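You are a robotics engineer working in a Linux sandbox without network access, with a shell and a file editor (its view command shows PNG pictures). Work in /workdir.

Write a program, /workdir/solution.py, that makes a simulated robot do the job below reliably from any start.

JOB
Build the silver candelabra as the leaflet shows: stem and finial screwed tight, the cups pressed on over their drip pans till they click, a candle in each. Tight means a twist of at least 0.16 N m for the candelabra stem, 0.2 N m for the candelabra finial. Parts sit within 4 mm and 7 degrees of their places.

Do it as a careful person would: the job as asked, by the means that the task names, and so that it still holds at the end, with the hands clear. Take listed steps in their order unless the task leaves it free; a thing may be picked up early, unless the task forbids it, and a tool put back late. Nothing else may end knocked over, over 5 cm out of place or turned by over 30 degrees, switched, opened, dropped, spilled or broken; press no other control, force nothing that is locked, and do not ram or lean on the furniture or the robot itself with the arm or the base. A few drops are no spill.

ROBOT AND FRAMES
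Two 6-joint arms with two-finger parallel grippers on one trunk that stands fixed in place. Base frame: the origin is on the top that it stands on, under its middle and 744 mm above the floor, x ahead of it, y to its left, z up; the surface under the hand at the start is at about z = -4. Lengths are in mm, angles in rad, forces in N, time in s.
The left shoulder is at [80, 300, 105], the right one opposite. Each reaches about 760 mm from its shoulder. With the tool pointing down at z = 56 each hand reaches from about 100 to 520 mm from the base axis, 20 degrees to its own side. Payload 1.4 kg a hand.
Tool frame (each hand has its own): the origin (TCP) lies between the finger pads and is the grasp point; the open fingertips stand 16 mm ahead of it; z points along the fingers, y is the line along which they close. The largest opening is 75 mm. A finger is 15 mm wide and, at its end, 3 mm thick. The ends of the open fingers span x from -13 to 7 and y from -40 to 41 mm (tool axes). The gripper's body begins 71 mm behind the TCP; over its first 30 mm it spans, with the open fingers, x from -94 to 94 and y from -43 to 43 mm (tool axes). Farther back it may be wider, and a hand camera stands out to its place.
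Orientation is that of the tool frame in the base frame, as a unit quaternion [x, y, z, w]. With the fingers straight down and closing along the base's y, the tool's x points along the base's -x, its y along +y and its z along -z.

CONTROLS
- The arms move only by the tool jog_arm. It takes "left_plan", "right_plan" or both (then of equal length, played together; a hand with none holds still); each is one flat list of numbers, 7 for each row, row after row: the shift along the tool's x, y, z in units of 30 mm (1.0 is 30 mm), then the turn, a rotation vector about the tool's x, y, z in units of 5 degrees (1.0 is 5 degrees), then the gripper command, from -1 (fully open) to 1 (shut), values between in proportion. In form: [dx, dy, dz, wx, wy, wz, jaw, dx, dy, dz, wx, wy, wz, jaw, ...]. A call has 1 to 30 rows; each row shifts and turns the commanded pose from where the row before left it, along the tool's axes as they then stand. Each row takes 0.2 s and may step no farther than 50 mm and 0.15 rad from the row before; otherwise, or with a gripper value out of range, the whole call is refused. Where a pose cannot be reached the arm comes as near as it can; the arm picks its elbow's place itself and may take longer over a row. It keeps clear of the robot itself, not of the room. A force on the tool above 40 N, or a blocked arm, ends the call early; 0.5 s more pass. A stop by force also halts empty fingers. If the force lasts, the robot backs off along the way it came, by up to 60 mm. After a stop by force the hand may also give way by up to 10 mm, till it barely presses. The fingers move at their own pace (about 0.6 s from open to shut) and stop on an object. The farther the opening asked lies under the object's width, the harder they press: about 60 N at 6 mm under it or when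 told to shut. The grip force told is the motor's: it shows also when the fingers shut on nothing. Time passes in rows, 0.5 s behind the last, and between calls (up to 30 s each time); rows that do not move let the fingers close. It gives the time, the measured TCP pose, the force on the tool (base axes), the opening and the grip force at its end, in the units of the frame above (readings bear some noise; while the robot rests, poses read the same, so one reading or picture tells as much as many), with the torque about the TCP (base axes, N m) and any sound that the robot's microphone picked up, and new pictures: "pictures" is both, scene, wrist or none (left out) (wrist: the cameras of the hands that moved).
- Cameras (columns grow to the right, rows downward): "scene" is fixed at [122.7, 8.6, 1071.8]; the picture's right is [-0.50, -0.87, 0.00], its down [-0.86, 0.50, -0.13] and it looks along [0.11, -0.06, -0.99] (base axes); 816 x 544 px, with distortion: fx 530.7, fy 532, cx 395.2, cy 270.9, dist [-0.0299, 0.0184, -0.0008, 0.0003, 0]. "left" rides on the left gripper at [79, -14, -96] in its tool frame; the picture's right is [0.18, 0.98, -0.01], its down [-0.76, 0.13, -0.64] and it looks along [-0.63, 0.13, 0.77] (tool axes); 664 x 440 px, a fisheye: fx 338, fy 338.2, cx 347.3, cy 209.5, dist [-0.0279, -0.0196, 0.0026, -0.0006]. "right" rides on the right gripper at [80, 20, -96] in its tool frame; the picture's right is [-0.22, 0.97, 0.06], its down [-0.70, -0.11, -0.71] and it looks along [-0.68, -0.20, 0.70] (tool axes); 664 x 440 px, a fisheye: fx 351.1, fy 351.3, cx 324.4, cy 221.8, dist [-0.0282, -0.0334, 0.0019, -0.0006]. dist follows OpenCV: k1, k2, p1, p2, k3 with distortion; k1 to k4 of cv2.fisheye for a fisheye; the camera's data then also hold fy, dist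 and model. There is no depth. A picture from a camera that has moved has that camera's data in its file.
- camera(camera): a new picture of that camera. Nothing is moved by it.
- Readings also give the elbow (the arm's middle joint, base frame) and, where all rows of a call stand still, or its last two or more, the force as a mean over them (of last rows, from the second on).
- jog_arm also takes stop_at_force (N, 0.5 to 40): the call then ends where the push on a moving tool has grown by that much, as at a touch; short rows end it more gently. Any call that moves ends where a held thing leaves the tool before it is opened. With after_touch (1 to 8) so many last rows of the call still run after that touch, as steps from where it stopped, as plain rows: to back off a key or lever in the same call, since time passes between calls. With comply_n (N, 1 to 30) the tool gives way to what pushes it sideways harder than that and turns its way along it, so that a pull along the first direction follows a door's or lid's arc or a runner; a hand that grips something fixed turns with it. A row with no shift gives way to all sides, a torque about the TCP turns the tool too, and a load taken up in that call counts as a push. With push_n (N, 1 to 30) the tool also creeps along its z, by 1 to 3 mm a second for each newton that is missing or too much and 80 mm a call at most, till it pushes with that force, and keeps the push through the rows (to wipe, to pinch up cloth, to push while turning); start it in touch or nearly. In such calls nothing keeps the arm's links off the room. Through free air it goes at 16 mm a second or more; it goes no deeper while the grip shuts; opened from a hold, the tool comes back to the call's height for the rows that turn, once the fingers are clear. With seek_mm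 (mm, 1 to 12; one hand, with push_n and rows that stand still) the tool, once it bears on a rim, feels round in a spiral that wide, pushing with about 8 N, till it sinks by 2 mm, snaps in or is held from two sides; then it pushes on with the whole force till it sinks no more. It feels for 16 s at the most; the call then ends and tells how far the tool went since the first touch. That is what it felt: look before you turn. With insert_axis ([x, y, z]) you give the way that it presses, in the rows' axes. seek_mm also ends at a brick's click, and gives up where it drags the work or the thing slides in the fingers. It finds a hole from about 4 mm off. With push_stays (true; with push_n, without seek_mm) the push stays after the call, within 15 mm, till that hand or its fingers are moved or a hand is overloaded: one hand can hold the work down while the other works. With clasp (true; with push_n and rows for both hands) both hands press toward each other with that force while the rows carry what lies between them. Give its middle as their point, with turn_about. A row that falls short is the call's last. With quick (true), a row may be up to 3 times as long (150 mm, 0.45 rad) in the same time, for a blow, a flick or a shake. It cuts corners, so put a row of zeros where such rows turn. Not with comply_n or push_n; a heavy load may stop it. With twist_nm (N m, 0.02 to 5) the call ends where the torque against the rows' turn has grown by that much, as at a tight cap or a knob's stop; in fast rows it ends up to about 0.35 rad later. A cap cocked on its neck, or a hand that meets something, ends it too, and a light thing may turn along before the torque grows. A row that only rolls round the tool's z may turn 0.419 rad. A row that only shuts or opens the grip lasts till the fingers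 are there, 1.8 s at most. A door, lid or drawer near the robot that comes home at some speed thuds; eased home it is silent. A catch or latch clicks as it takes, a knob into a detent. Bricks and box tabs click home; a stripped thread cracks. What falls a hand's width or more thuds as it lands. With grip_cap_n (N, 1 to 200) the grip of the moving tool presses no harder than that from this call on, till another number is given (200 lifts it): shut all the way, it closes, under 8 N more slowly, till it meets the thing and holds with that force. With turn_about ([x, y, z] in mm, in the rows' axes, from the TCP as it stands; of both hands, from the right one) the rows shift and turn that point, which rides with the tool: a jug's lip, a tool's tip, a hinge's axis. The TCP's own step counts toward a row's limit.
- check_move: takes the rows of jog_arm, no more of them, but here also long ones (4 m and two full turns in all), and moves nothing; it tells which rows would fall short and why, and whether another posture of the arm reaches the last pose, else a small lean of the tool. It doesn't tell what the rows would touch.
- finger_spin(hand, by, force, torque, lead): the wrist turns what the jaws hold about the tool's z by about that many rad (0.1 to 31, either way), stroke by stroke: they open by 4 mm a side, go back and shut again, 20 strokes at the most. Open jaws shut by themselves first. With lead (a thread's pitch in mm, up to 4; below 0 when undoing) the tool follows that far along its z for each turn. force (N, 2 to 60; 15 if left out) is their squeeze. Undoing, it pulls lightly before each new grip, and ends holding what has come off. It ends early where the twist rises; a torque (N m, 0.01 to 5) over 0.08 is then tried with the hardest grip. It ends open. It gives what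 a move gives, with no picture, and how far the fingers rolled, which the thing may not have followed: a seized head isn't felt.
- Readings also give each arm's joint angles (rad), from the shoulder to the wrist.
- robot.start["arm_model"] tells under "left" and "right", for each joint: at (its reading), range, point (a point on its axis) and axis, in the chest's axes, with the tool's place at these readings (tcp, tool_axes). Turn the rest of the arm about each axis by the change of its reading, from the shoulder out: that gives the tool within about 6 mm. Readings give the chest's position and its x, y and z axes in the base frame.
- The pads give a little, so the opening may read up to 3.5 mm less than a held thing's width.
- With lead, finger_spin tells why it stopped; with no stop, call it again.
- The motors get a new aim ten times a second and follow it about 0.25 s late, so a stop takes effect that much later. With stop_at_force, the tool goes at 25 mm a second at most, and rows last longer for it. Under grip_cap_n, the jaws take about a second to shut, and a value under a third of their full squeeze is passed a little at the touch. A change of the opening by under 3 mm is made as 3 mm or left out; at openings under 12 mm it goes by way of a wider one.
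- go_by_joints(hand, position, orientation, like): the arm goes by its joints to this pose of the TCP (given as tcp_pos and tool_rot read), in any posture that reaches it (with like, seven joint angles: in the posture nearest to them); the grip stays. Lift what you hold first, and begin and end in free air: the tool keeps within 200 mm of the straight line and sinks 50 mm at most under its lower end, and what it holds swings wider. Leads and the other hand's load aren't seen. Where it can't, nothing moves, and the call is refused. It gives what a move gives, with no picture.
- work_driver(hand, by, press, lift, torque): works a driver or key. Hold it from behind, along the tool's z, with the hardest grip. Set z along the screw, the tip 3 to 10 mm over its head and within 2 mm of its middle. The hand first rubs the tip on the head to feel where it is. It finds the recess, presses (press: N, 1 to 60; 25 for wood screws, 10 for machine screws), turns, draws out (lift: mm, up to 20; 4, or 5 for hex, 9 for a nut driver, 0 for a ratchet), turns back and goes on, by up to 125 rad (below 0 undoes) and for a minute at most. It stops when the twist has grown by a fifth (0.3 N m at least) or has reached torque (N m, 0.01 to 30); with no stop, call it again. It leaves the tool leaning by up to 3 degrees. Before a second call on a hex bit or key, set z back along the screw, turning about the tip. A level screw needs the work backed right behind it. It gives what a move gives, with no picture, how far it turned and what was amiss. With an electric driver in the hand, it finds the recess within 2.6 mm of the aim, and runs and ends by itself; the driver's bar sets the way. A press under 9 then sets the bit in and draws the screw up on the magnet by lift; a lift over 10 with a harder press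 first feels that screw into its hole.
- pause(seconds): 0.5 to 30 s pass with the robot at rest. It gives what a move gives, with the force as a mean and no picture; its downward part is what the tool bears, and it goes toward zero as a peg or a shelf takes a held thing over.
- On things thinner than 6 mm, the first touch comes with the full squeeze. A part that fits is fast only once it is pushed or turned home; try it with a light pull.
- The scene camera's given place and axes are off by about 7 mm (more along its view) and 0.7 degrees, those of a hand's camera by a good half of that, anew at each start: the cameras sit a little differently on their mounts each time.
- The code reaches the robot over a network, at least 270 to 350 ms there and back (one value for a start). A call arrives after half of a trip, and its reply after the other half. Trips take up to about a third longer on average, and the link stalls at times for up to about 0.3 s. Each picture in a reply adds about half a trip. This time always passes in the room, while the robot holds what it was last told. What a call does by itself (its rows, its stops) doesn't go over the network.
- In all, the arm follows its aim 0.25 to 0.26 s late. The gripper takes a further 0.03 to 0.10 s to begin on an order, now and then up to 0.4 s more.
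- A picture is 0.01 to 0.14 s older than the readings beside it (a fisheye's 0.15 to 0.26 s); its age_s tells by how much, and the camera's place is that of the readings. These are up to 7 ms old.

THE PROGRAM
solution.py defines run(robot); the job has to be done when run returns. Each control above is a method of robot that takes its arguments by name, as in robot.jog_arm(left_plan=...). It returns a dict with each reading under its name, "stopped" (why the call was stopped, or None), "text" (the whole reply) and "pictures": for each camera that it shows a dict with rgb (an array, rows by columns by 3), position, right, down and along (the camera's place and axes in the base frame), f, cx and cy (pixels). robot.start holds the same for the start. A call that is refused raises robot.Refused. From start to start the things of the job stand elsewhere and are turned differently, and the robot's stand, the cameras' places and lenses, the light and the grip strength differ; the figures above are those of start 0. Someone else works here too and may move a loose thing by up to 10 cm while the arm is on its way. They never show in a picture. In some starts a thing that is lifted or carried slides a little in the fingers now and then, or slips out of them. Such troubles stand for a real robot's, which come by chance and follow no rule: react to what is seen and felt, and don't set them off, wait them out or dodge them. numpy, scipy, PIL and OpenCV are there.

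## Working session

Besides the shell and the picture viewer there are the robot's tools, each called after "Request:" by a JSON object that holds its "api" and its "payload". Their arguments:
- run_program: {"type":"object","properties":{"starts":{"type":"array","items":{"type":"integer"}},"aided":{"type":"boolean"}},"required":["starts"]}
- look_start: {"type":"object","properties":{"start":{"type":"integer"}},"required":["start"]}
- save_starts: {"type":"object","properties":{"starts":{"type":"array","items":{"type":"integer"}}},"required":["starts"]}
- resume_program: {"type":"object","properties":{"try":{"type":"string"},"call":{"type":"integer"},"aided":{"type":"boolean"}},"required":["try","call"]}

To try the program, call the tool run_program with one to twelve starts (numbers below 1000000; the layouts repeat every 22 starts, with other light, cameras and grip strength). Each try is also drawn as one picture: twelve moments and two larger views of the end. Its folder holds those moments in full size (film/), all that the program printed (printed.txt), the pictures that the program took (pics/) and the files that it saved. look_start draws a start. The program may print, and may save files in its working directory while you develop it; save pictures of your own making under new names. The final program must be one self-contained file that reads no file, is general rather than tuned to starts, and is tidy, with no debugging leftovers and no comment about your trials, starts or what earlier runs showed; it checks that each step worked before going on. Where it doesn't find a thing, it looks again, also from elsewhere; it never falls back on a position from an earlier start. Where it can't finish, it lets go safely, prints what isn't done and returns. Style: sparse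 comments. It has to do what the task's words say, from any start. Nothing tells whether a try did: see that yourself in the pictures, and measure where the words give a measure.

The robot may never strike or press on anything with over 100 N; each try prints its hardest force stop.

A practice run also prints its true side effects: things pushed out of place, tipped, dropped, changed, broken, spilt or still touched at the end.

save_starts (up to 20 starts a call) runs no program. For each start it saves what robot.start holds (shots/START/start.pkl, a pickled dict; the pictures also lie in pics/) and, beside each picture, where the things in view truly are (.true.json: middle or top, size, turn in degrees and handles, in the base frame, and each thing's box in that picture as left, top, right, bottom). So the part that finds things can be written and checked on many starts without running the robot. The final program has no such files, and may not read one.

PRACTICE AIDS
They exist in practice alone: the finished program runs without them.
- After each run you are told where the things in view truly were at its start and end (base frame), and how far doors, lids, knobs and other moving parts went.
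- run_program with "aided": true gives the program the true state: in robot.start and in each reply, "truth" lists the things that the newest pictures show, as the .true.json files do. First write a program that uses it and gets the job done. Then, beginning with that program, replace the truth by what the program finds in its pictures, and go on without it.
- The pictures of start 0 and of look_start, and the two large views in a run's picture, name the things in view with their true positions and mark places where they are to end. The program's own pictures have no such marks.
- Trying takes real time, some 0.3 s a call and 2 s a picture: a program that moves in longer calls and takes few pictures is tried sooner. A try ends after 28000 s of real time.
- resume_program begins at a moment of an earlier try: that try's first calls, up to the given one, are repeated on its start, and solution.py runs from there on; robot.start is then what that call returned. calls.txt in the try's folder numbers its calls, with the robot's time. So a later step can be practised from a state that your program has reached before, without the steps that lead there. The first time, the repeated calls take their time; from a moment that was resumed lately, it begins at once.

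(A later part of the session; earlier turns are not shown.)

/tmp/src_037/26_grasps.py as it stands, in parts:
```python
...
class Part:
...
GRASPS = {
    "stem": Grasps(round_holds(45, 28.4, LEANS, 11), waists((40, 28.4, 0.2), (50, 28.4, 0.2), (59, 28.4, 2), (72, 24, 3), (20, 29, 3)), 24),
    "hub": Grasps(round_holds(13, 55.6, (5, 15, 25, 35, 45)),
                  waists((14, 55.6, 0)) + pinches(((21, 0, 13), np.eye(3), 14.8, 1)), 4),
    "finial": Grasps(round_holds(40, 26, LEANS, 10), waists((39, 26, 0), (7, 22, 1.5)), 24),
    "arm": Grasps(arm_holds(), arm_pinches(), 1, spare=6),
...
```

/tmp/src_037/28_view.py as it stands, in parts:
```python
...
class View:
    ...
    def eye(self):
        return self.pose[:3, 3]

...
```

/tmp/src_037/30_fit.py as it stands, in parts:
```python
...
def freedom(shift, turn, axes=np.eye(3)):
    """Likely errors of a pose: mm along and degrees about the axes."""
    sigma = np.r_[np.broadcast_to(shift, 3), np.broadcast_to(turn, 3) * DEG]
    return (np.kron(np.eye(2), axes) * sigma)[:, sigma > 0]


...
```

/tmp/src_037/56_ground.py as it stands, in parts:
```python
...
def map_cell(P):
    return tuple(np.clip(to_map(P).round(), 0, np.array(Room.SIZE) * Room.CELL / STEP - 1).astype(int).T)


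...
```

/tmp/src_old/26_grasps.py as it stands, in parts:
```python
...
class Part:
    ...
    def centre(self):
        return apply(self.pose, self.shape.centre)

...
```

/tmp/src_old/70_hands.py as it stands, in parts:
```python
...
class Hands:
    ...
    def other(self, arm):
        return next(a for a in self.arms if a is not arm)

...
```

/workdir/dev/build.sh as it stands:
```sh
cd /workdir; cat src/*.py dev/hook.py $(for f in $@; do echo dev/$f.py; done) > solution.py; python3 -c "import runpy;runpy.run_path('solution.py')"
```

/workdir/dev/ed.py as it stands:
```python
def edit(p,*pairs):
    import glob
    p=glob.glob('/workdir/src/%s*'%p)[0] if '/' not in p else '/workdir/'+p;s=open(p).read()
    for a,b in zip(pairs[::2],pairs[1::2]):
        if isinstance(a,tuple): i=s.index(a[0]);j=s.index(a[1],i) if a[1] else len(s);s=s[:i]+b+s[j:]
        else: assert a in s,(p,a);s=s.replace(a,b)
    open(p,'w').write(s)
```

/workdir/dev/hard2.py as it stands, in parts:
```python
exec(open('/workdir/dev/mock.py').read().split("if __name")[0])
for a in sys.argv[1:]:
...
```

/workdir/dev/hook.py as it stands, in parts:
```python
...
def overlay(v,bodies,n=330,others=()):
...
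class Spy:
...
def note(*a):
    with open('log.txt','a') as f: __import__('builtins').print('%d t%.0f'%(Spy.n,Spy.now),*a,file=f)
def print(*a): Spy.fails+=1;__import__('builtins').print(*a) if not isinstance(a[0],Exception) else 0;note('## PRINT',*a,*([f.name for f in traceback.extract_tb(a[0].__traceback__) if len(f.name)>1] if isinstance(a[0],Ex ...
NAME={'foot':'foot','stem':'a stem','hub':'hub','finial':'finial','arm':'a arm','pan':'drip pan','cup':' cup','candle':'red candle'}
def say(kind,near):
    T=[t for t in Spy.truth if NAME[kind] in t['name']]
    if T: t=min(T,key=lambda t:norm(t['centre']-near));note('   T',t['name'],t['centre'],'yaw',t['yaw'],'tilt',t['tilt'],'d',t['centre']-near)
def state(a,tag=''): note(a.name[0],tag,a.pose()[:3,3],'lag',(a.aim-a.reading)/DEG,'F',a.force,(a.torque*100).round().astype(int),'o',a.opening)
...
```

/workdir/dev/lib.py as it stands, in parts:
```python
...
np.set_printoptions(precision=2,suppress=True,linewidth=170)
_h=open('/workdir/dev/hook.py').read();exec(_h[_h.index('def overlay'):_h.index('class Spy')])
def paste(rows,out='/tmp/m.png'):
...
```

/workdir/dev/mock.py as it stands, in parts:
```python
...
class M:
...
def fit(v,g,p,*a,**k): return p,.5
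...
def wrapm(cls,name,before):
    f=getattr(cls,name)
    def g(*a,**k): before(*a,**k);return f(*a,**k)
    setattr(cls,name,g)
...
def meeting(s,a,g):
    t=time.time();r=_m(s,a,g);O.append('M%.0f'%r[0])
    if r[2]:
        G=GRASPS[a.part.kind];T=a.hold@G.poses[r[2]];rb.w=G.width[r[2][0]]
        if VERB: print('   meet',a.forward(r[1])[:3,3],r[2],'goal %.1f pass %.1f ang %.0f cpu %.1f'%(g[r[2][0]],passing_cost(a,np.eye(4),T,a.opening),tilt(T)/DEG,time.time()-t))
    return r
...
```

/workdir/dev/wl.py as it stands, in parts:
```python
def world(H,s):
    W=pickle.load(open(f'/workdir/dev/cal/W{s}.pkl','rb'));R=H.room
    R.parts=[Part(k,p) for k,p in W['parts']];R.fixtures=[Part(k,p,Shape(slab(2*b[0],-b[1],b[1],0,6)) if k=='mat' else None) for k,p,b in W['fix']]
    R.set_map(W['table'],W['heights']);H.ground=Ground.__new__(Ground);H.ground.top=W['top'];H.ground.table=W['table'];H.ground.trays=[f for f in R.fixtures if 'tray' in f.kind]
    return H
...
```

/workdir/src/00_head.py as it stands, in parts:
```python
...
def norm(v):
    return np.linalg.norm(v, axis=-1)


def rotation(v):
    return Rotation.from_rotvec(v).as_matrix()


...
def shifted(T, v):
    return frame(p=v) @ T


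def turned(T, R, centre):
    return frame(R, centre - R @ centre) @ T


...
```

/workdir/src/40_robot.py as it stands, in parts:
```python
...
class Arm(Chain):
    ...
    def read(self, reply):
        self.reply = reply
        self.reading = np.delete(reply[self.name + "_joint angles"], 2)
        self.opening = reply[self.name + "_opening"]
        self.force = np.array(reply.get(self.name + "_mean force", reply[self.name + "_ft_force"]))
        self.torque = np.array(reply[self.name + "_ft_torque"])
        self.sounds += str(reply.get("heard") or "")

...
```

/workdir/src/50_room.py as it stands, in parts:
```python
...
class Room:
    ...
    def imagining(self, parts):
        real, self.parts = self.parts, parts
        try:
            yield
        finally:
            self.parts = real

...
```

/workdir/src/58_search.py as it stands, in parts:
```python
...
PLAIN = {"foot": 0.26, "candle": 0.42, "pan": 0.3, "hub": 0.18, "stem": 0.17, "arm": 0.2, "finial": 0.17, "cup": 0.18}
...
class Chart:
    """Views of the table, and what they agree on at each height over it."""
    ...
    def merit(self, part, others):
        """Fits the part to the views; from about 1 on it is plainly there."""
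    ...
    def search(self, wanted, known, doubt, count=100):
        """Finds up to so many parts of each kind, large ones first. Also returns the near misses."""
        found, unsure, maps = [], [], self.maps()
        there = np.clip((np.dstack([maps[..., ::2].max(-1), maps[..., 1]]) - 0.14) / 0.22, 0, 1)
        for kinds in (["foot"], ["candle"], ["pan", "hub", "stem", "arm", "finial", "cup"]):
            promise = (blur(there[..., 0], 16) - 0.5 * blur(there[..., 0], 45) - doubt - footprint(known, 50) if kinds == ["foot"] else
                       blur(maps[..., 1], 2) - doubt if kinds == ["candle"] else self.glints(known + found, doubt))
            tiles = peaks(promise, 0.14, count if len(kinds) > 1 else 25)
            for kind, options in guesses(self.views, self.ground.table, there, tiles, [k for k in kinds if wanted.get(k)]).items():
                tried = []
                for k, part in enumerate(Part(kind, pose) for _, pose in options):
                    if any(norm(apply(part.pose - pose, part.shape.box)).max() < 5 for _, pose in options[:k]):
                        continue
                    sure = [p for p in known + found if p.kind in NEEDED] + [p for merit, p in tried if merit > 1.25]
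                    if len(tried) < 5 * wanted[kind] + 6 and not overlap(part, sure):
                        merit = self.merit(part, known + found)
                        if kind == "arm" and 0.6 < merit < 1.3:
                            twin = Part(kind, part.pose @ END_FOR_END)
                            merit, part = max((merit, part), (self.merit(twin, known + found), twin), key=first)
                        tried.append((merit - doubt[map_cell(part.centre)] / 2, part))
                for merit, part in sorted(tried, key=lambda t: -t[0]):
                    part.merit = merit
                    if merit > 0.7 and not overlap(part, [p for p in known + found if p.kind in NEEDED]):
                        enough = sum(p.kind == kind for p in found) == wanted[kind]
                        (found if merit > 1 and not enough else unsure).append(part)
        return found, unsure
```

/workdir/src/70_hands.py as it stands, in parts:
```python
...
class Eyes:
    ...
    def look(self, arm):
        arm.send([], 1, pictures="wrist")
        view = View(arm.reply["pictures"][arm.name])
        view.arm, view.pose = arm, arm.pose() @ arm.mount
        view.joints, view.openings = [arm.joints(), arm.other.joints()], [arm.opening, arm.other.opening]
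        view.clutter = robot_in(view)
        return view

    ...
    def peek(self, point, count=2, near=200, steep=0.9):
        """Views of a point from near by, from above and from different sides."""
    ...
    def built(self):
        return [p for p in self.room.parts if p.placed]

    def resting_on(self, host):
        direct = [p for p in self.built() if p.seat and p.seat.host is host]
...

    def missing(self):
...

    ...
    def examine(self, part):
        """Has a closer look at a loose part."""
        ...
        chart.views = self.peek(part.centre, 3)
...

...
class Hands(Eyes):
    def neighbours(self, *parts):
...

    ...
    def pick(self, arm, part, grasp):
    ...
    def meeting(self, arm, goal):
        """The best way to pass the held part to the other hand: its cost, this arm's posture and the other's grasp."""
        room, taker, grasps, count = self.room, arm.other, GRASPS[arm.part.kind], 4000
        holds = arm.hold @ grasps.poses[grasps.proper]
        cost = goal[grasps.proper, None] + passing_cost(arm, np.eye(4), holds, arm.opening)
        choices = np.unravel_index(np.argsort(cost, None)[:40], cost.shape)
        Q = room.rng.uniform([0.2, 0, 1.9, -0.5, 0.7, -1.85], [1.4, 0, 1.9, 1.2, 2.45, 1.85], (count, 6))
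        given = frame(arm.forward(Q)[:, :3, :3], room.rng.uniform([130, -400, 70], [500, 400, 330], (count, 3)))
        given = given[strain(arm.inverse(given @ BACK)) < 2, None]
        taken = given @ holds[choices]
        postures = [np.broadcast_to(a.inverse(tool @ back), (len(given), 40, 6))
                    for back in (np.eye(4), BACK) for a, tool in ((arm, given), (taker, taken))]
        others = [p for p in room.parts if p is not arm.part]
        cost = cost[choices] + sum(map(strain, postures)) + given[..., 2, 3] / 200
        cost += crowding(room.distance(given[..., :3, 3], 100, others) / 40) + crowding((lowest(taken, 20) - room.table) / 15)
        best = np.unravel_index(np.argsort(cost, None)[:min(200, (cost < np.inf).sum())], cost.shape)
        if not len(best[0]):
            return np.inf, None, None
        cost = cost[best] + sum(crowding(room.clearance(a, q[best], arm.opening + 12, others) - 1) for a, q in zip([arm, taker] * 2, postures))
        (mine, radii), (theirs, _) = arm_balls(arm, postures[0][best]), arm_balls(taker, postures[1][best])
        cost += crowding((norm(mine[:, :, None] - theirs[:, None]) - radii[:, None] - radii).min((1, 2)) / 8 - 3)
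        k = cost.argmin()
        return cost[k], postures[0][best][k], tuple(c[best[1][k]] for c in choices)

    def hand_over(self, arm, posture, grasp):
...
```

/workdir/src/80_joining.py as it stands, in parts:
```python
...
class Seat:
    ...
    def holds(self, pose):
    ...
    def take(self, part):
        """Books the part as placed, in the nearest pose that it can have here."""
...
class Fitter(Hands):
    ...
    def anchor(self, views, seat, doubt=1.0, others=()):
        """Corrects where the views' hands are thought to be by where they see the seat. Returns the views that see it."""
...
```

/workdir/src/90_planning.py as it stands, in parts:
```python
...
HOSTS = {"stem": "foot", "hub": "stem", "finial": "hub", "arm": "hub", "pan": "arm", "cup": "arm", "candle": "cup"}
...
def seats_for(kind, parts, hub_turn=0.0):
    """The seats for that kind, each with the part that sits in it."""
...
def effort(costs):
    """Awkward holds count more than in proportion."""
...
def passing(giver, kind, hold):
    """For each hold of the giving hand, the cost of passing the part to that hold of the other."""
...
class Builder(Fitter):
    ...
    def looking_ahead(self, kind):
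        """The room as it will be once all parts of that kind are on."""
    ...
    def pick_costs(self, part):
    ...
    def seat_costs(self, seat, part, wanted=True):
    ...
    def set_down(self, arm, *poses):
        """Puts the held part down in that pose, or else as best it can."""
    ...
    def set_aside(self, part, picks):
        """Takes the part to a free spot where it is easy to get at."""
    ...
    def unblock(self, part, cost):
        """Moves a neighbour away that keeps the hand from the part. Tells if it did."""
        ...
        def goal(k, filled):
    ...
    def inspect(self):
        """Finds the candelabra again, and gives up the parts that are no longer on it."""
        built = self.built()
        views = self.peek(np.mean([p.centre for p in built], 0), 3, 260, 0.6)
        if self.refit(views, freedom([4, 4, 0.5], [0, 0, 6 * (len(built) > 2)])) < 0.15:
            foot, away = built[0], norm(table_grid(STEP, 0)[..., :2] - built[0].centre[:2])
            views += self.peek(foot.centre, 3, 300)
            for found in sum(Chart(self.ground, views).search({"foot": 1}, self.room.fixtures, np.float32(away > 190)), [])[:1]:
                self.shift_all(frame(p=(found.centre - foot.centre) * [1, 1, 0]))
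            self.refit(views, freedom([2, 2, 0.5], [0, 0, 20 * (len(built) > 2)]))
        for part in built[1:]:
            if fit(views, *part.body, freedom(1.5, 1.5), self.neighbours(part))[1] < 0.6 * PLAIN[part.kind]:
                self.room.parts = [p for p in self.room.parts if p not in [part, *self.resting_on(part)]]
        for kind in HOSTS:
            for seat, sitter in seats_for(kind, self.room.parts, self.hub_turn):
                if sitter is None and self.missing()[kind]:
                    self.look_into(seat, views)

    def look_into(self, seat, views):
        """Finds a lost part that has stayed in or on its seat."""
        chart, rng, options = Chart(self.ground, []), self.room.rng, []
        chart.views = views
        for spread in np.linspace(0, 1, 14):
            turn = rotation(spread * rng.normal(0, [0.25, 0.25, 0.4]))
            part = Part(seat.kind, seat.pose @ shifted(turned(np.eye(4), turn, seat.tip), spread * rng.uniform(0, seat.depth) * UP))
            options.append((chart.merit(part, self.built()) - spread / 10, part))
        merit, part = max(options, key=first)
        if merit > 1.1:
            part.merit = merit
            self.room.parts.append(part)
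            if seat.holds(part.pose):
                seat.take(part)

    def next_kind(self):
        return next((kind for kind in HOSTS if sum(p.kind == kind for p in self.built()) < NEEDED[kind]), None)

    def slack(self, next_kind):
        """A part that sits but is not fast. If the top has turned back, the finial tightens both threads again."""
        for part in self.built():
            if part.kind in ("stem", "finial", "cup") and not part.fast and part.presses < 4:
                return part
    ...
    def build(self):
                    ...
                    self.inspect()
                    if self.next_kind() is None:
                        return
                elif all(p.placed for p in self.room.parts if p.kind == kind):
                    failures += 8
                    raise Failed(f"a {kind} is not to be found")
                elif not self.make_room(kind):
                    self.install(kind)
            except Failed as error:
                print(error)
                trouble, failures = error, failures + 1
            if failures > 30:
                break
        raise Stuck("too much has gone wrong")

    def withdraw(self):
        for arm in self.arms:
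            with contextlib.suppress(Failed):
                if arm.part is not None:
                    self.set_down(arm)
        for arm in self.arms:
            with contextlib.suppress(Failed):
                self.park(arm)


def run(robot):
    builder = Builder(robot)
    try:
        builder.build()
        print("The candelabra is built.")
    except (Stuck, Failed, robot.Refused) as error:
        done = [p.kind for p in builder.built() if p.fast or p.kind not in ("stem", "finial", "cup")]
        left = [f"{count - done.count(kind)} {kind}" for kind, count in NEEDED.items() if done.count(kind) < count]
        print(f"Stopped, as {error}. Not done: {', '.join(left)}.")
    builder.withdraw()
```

View /tmp/m.png

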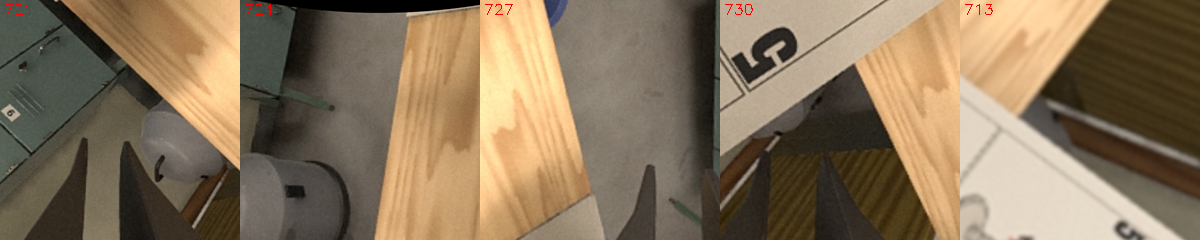

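```bash
cd /workdir && cat > /tmp/e.py <<'E'
exec(open('/workdir/dev/ed.py').read())
edit('58','merit - doubt[map_cell(part.centre)] / 2','merit * (1 - doubt[map_cell(part.centre)] / 2)')
edit('90',('''        for part in built[1:]:
            if fit(views''','    def next_kind'),'''        for part in built[1:]:
            if part in self.room.parts and not (self.shows(views, part) or self.shows(self.close_ups(part.seat), part)):
                self.room.parts = [p for p in self.room.parts if p not in [part, *self.resting_on(part)]]
        for kind in HOSTS:
            for seat, sitter in seats_for(kind, self.room.parts, self.hub_turn):
                if sitter is None and self.missing()[kind] and self.look_into(seat, views).merit > 0.85:
                    part = self.look_into(seat, self.close_ups(seat))
                    self.room.parts += [part] * int(part.merit > 1.1)
                    if part.merit > 1.1 and seat.holds(part.pose):
                        seat.take(part)

    def shows(self, views, part):
        return fit(views, *part.body, freedom(1.5, 1.5), self.neighbours(part))[1] > 0.6 * PLAIN[part.kind]

    def close_ups(self, seat):
        views = self.peek(seat.mouth, 3, 180, 0.6)
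        return self.anchor(views, seat) or views

    def look_into(self, seat, views):
        """The likeliest way for a lost part to have stayed in or on its seat."""
        chart, rng, options = Chart(self.ground, []), self.room.rng, []
        chart.views = views
        for spread in np.linspace(0, 1, 18):
            turn = rotation(spread * rng.normal(0, [0.25, 0.25, 0.4]))
            shift = spread * np.r_[rng.normal(0, 9, 2) * (seat.kind == "cup"), rng.uniform(0, seat.depth)]
            options.append(Part(seat.kind, seat.pose @ shifted(turned(np.eye(4), turn, seat.tip), shift)))
            options[-1].merit = chart.merit(options[-1], self.built()) - spread / 10
        return max(options, key=lambda part: part.merit)

''',
'''            except Failed as error:
                print(error)''','''            except (Failed, ValueError, self.arms[0].robot.Refused) as error:
                print(error)''',
'''    def withdraw(self):
        for arm in self.arms:
            with contextlib.suppress(Failed):
                if arm.part is not None:
                    self.set_down(arm)
        for arm in self.arms:
            with contextlib.suppress(Failed):''','''    def withdraw(self):
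        for arm in self.arms:
            with contextlib.suppress(Exception):
                if arm.part is not None:
                    self.set_down(arm)
        for arm in self.arms * 2:
            with contextlib.suppress(Exception):''',
'except (Stuck, Failed, robot.Refused) as error:','except Exception as error:')
edit('dev/hook.py',"def print(*a): Spy.fails+=1;","def print(*a): Spy.fails+=1;isinstance(sys.exception(),(Failed,Stuck,type(None))) or note('## CRASH',traceback.format_exc()[-700:]);")
E
python3 /tmp/e.py
cat > dev/xh.py <<'E'
# hard picks, then hand-overs onto an imagined candelabra
STOP=lambda k,B:Spy.fails>=7 or Spy.now>1000
TODO=['arm']*4+['pan','cup','candle','finial']
def mr(s,kind):
    o=[(s.pick_costs(p).min(),p) for p in s.room.parts if not p.placed and not p.moves and min(norm(p.centre-a.base) for a in s.arms)>560]
    o=[(c,p) for c,p in o if c>3.5]
    if o:
        c,p=min(o,key=first);picks=s.pick_costs(p)
        if not p.examined: s.examine(p)
        elif picks.min()<4 or not s.unblock(p,picks.min()): s.set_aside(p,picks)
        return True
    if not TODO: raise SystemExit
    kind=TODO.pop(0)
    with s.looking_ahead(kind):
        ghosts=[p for p in s.built() if p.kind==kind];g=ghosts[len(TODO)%len(ghosts)]
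        with s.room.imagining([p for p in s.room.parts if p.kind!=kind]): goal=s.seat_costs(g.seat,g)
    if goal.min()==np.inf: return True
    via=np.array([np.min([passing(arm,kind,k)+costs[k] for k in np.argsort(costs)[:16]],0) for arm,costs in zip(s.arms,goal[::-1])])
    opts=[(effort(s.pick_costs(p))+via[...,None]+5*p.moves,p) for p in s.room.parts if p.kind==kind]
    total,part=min(opts,key=lambda o:o[0].min());side,*grasp=np.unravel_index(total.argmin(),total.shape);arm=s.arms[side]
    note('# carry',kind,part.centre.round(),'lr'[side],grasp[0],'%.1f %.1f'%(total.min()-via[side,grasp[0]],via[side,grasp[0]]),'table',goal.min())
    if total.min()>30: return True
    s.pick(arm,part,tuple(grasp))
    c,*m=s.meeting(arm,goal[1-side])
    if c<20: s.hand_over(arm,*m);arm=arm.other
    s.set_down(arm)
    return True
Builder.make_room=mr;Builder.weigh_site=lambda s:None
_ci=Hands.close_in
def ci(s,arm,*a):
    _ci(s,arm,*a)
    if arm.other.part is not None:
        p=arm.other.part;state(arm,'around');state(arm.other,'giver')
        for h in (arm,arm.other): v=s.look(h);cv2.imwrite('f%04d_around.jpg'%v.n,overlay(v,[p.body]))
        say(p.kind,p.centre)
Hands.close_in=ci
E
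cat dev/mock.py | cut -c1-260
```

```text
# kinematic mock: python3 dev/mock.py [-v] S...
exec(open('/workdir/dev/lib.py').read());exec(open('/workdir/dev/wl.py').read())
VERB='-v' in sys.argv
class M:
    class Refused(Exception): pass
    def __init__(s):
        s.start=pickle.load(open('/workdir/shots/0/start.pkl','rb'));s.r=dict(s.start,stopped=None);s.c={h:Chain(h) for h in SIDE};s.w=0;s.strokes=0
        for h in SIDE: s.start[h+'_joint angles']=s.r[h+'_joint angles']=np.insert(PARKED,2,0)
    def jog_arm(s,**k):
        for h,c in s.c.items():
            T=c.forward(np.delete(s.r[h+'_joint angles'],2))
            for r in np.reshape(k.get(h+'_plan',[]),(-1,7)):
                assert norm(r[:3])<=5/3 and norm(r[3:6])<=1.718,r
                T=T@frame(rotation(r[3:6]*5*DEG),r[:3]*30);s.r[h+'_opening']=37.5*(1-r[6]) or s.w;s.r['time']+=.2
            s.r[h+'_joint angles']=np.insert(c.inverse(T),2,0)
        s.r['time']+=.85;s.r['left_ft_torque']=s.r['right_ft_torque']=[0,0,.5]
        return dict(s.r,heard='')
    def go_by_joints(s,**k): s.r['time']+=1;return dict(s.r)
FRICTION*=0;SLACK*=0;FLEX*=0;STIFFNESS*=1e6
def fit(v,g,p,*a,**k): return p,.5
Eyes.look=lambda s,a:type('V',(),dict(arm=a,pose=a.pose()@a.mount,eye=(a.pose()@a.mount)[:3,3]))()
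Ground.register=lambda s,v:v;Chart.merit=lambda *a:2;Eyes.explore=lambda s:None;Fitter.report=lambda *a:None
O=[]
def wrapm(cls,name,before):
    f=getattr(cls,name)
    def g(*a,**k): before(*a,**k);return f(*a,**k)
    setattr(cls,name,g)
def carry(s,part,picks,place,costs):
    if sum(o[:2]==part.kind[:2] for o in O)>11: raise Stuck('loop')
    t=effort(picks)+np.minimum(costs,40)[...,None];a,k,j=np.unravel_index(t.argmin(),t.shape);G=GRASPS[part.kind];rb.w=G.width[k];seat=isinstance(place,Seat)
    if VERB: print(part.kind,part.centre,'lr'[a],k,'pick %.1f place %.1f'%(picks[a,k,j],costs[a,k]),'seat' if seat else 'table',(place.pose if seat else place)[:3,3],'lean %.0f'%(180-tilt(G.poses[k,0])/DEG),'cpu %.0f'%(time.time()-t0),flush=True)
    if VERB and picks[a,k,j]>3.5: why1(s.room,s.arms[a],part,part.pose,lift_for(part)*UP,k,j)
    if VERB and costs[a,k]>3.5 and part.kind=='arm': why1(s.room,s.arms[a],part,*((place.pose,place.lift) if seat else (place,30*UP)),k,0)
    O.append(part.kind[:2]+'lr'[a].upper()+'^'*part.placed+('' if seat else '_')+('[%.0f,%.0f]'%(picks[a,k,j],costs[a,k]) if max(picks[a,k,j],costs[a,k])>3.5 else ''))
wrapm(Builder,'carry',carry);wrapm(Builder,'drag',lambda s,p:(O.append('drag%s'%p.round()),setattr(rb,'w',28.4)));Eyes.find_again=lambda *a:0;wrapm(Builder,'screw',lambda s,p:setattr(rb,'w',GRASPS[p.kind].width[0]))
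_pd=Hands.put_down
def pd(s,a,pose):
    p=a.part;_pd(s,a,pose);low=min(apply(p.pose,p.shape.sparse),key=lambda x:x[2])
    if p not in s.room.parts: s.room.parts.append(p)
    if p.kind in('arm','pan'):
        n=np.array([0,np.sign(pose[2,1]),0]) if p.kind=='arm' else UP*np.sign(pose[2,2])
        if pose[2,:3]@n<.9:
            O.append('T%.0f'%(np.arccos(pose[2,:3]@n)/DEG));n=unit(n+.17*UP);p.pose=turned(p.pose,between(pose[:3,:3]@n,UP),low);p.pose=shifted(lying(p.shape,p.pose[:3,:3]),[*p.centre[:2],s.room.table])
Hands.put_down=pd
_m=Hands.meeting
def meeting(s,a,g):
    t=time.time();r=_m(s,a,g);O.append('M%.0f'%r[0])
    if r[2]:
        G=GRASPS[a.part.kind];T=a.hold@G.poses[r[2]];rb.w=G.width[r[2][0]]
        if VERB: print('   meet',a.forward(r[1])[:3,3],r[2],'goal %.1f pass %.1f ang %.0f cpu %.1f'%(g[r[2][0]],passing_cost(a,np.eye(4),T,a.opening),tilt(T)/DEG,time.time()-t))
    return r
Hands.meeting=meeting;wrapm(Hands,'hand_over',lambda *a:O.append('H'))
def rec(s,t):
    O.append('!(%s)'%t)
    if VERB: import traceback;print(*[f.name for f in traceback.extract_tb(t.__traceback__)])
    if sum(o[0]=='!' for o in O)>3: raise Stuck('mock')
wrapm(Builder,'recover',rec)
_e=Fitter.engage
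def engage(s,a,h,seat,t): _e(s,a,h,seat,t);a.follow(a.line(seat.pose@inv(a.hold)));return True
Fitter.engage=engage;Fitter.sink=lambda *a:0
_w=Fitter.watch
def watch(*a):
    h=_w(*a)
    if not h: O.append('nohelper')
    return h
Fitter.watch=watch
_g=Fitter.grip_for_turning
def gft(*a): r=_g(*a);O.append('%s%.0f'%(r[0].name[0],np.ptp(r[2])/DEG));return r
Fitter.grip_for_turning=gft
_p=Fitter.press
def pf(s,a,seat): _p(s,a,seat);O.append('p%.0f'%(180-tilt(a.pose())/DEG));return True
Fitter.press=pf
if __name__=='__main__':
  for s in [int(a) for a in sys.argv[1:] if a!='-v']:
    rb=M();B=world(Builder(rb),s);O.clear();t0=time.time()
    for p in B.room.parts:
        p.merit=2
        if p.kind=='cup' and tilt(p.pose)>1.85: p.pose=shifted(resting('cup')[0][3],[130,-60,B.room.table])
    try:
        with contextlib.redirect_stdout(sys.stdout if VERB else None): B.build()
    except Stuck as e: O.append('STUCK %s'%e)
    print(s,'cpu%.0f t%.0f'%(time.time()-t0,rb.r['time']),*O,flush=True)
```

```bash
cd /workdir && cat > /tmp/mk.py <<'E'
__name__='x'
exec(open('/workdir/dev/mock.py').read())
note=print
src=open('/workdir/dev/xh.py').read();exec(src[:src.index('_ci=')])
wrapm(Hands,'pick',lambda s,a,p,g:setattr(rb,'w',GRASPS[p.kind].width[g[0]]))
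s=int(sys.argv[2]);rb=M();B=world(Builder(rb),s);t0=time.time()
for p in B.room.parts: p.merit=2
try: B.build()
except SystemExit: pass
print(O,time.time()-t0)
E
export OMP_NUM_THREADS=1; (timeout 300 python3 /tmp/mk.py -v 20 > /tmp/o1 2>&1 & timeout 300 python3 /tmp/mk.py -v 4 > /tmp/o2 2>&1; wait); cut -c1-200 /tmp/o1 /tmp/o2
```

```text
arm [ 663.19 -639.85   10.84] r 2766 pick 14.7 place 24.0 table [ 166.94 -581.04    2.61] lean 86 cpu 2
     r 2766 tilt58 roll41 ['itself -0.5 s0.0', 'arm 6.0 s0.0', 'arm 3.5 s0.0'] [-0.6   1.05  1.02  0.06  1.44  0.79]
     r 2766 tilt58 roll56 ['table -0.7 s0.0', 'self 5.0 s0.0', 'table 7.6 s0.0'] [-1.6   0.16  2.52 -0.13  0.68  0.45]
# carry arm [558. -36.   6.] l 802 2.9 6.8 table 0.5036227440623607
   meet [151.05  50.49 173.75] (np.int64(116), np.int64(0)) goal 0.5 pass 6.5 ang 143 cpu 0.2
# carry arm [ 391. -295.    4.] l 1887 23.4 23.7 table 7.0980530713466665
# carry arm [ 548. -276.    3.] r 1450 5.0 13.8 table 0.4263265784484302
   meet [ 292.18 -293.32   74.01] (np.int64(7), np.int64(0)) goal 9.3 pass 4.6 ang 90 cpu 0.2
# carry arm [ 182. -596.    4.] r 4825 8.3 5.0 table 0.8018851133995983
   meet [341.07 -28.28 259.09] (np.int64(670), np.int64(0)) goal 0.8 pass 4.8 ang 119 cpu 0.2
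# carry pan [ 251. -199.   18.] l 10 0.1 6.1 table 0.21175000000000002
   meet [438.19 -77.29  79.49] (np.int64(8), np.int64(21)) goal 0.2 pass 6.1 ang 50 cpu 0.2
# carry candle [217. -52.  53.] r 69 1.0 8.1 table 0.8470000000000001
   meet [ 388.93 -326.28   86.52] (np.int64(16), np.int64(14)) goal 1.3 pass 6.8 ang 82 cpu 0.2
# carry finial [ 319. -506.    9.] r 114 4.2 53.0 table 0.31111111111111106
['arR_[15,24]', 'T59', 'M8', 'H', 'M14', 'H', 'T90', 'M7', 'H', 'M100', 'M16', 'H'] 15.446971654891968
# carry arm [471.  89.   8.] l 1089 0.9 7.2 table 0.6189146610746975
   meet [ 323.03 -136.62  306.34] (np.int64(79), np.int64(0)) goal 0.6 pass 6.8 ang 114 cpu 0.2
# carry arm [350. 180.  13.] l 1105 1.4 7.1 table 0.06999999999999999
   meet [291.74 191.29 118.11] (np.int64(31), np.int64(0)) goal 0.1 pass 7.3 ang 105 cpu 0.2
# carry arm [212. 239.  14.] r 1154 2.0 5.9 table 0.14283343317825392
   meet [258.58 129.5   84.83] (np.int64(31), np.int64(0)) goal 0.1 pass 6.2 ang 121 cpu 0.2
# carry arm [455. 213.  13.] l 1451 2.6 6.1 table 0.3264233001347271
   meet [460.87  75.2  160.22] (np.int64(596), np.int64(0)) goal 0.9 pass 5.2 ang 142 cpu 0.2
# carry pan [ 291. -252.   16.] l 10 0.2 6.1 table 0.14898330553345518
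   meet [353.4  169.47  86.36] (np.int64(8), np.int64(1)) goal 0.2 pass 6.1 ang 50 cpu 0.2
# carry cup [ 314. -467.    9.] r 114 0.9 8.0 table 0.2555901163135765
   meet [347.42 -41.05 152.01] (np.int64(2), np.int64(12)) goal 0.3 pass 7.7 ang 98 cpu 0.2
# carry candle [ 387. -371.   53.] r 51 1.2 7.4 table 0.31111111111111106
   meet [328.95 191.52  81.84] (np.int64(16), np.int64(12)) goal 1.2 pass 6.1 ang 83 cpu 0.2
# carry finial [467. -23.   9.] r 116 3.1 4.9 table 0.175
   meet [ 320.46 -166.39   80.48] (np.int64(4), np.int64(12)) goal 0.3 pass 5.2 ang 104 cpu 0.2
['M9', 'H', 'M8', 'H', 'T90', 'M7', 'H', 'T90', 'M7', 'H', 'M100', 'M9', 'H', 'M26', 'M6', 'H'] 16.175891637802124
```

```bash
cd /workdir && cat > /tmp/e.py <<'E'
exec(open('/workdir/dev/ed.py').read())
edit('70','''given[..., 2, 3] / 200
''','''given[..., 2, 3] / 150 + 8 * self.doubt[map_cell(given[:, 0, :3, 3])][:, None]
''')
E
python3 /tmp/e.py; export OMP_NUM_THREADS=1; timeout 300 python3 /tmp/mk.py -v 4 2>&1 | grep meet | cut -c1-120; sh dev/build.sh xh
```

```text
  File "<string>", line 47, in meeting
  File "/workdir/src/70_hands.py", line 231, in meeting
```

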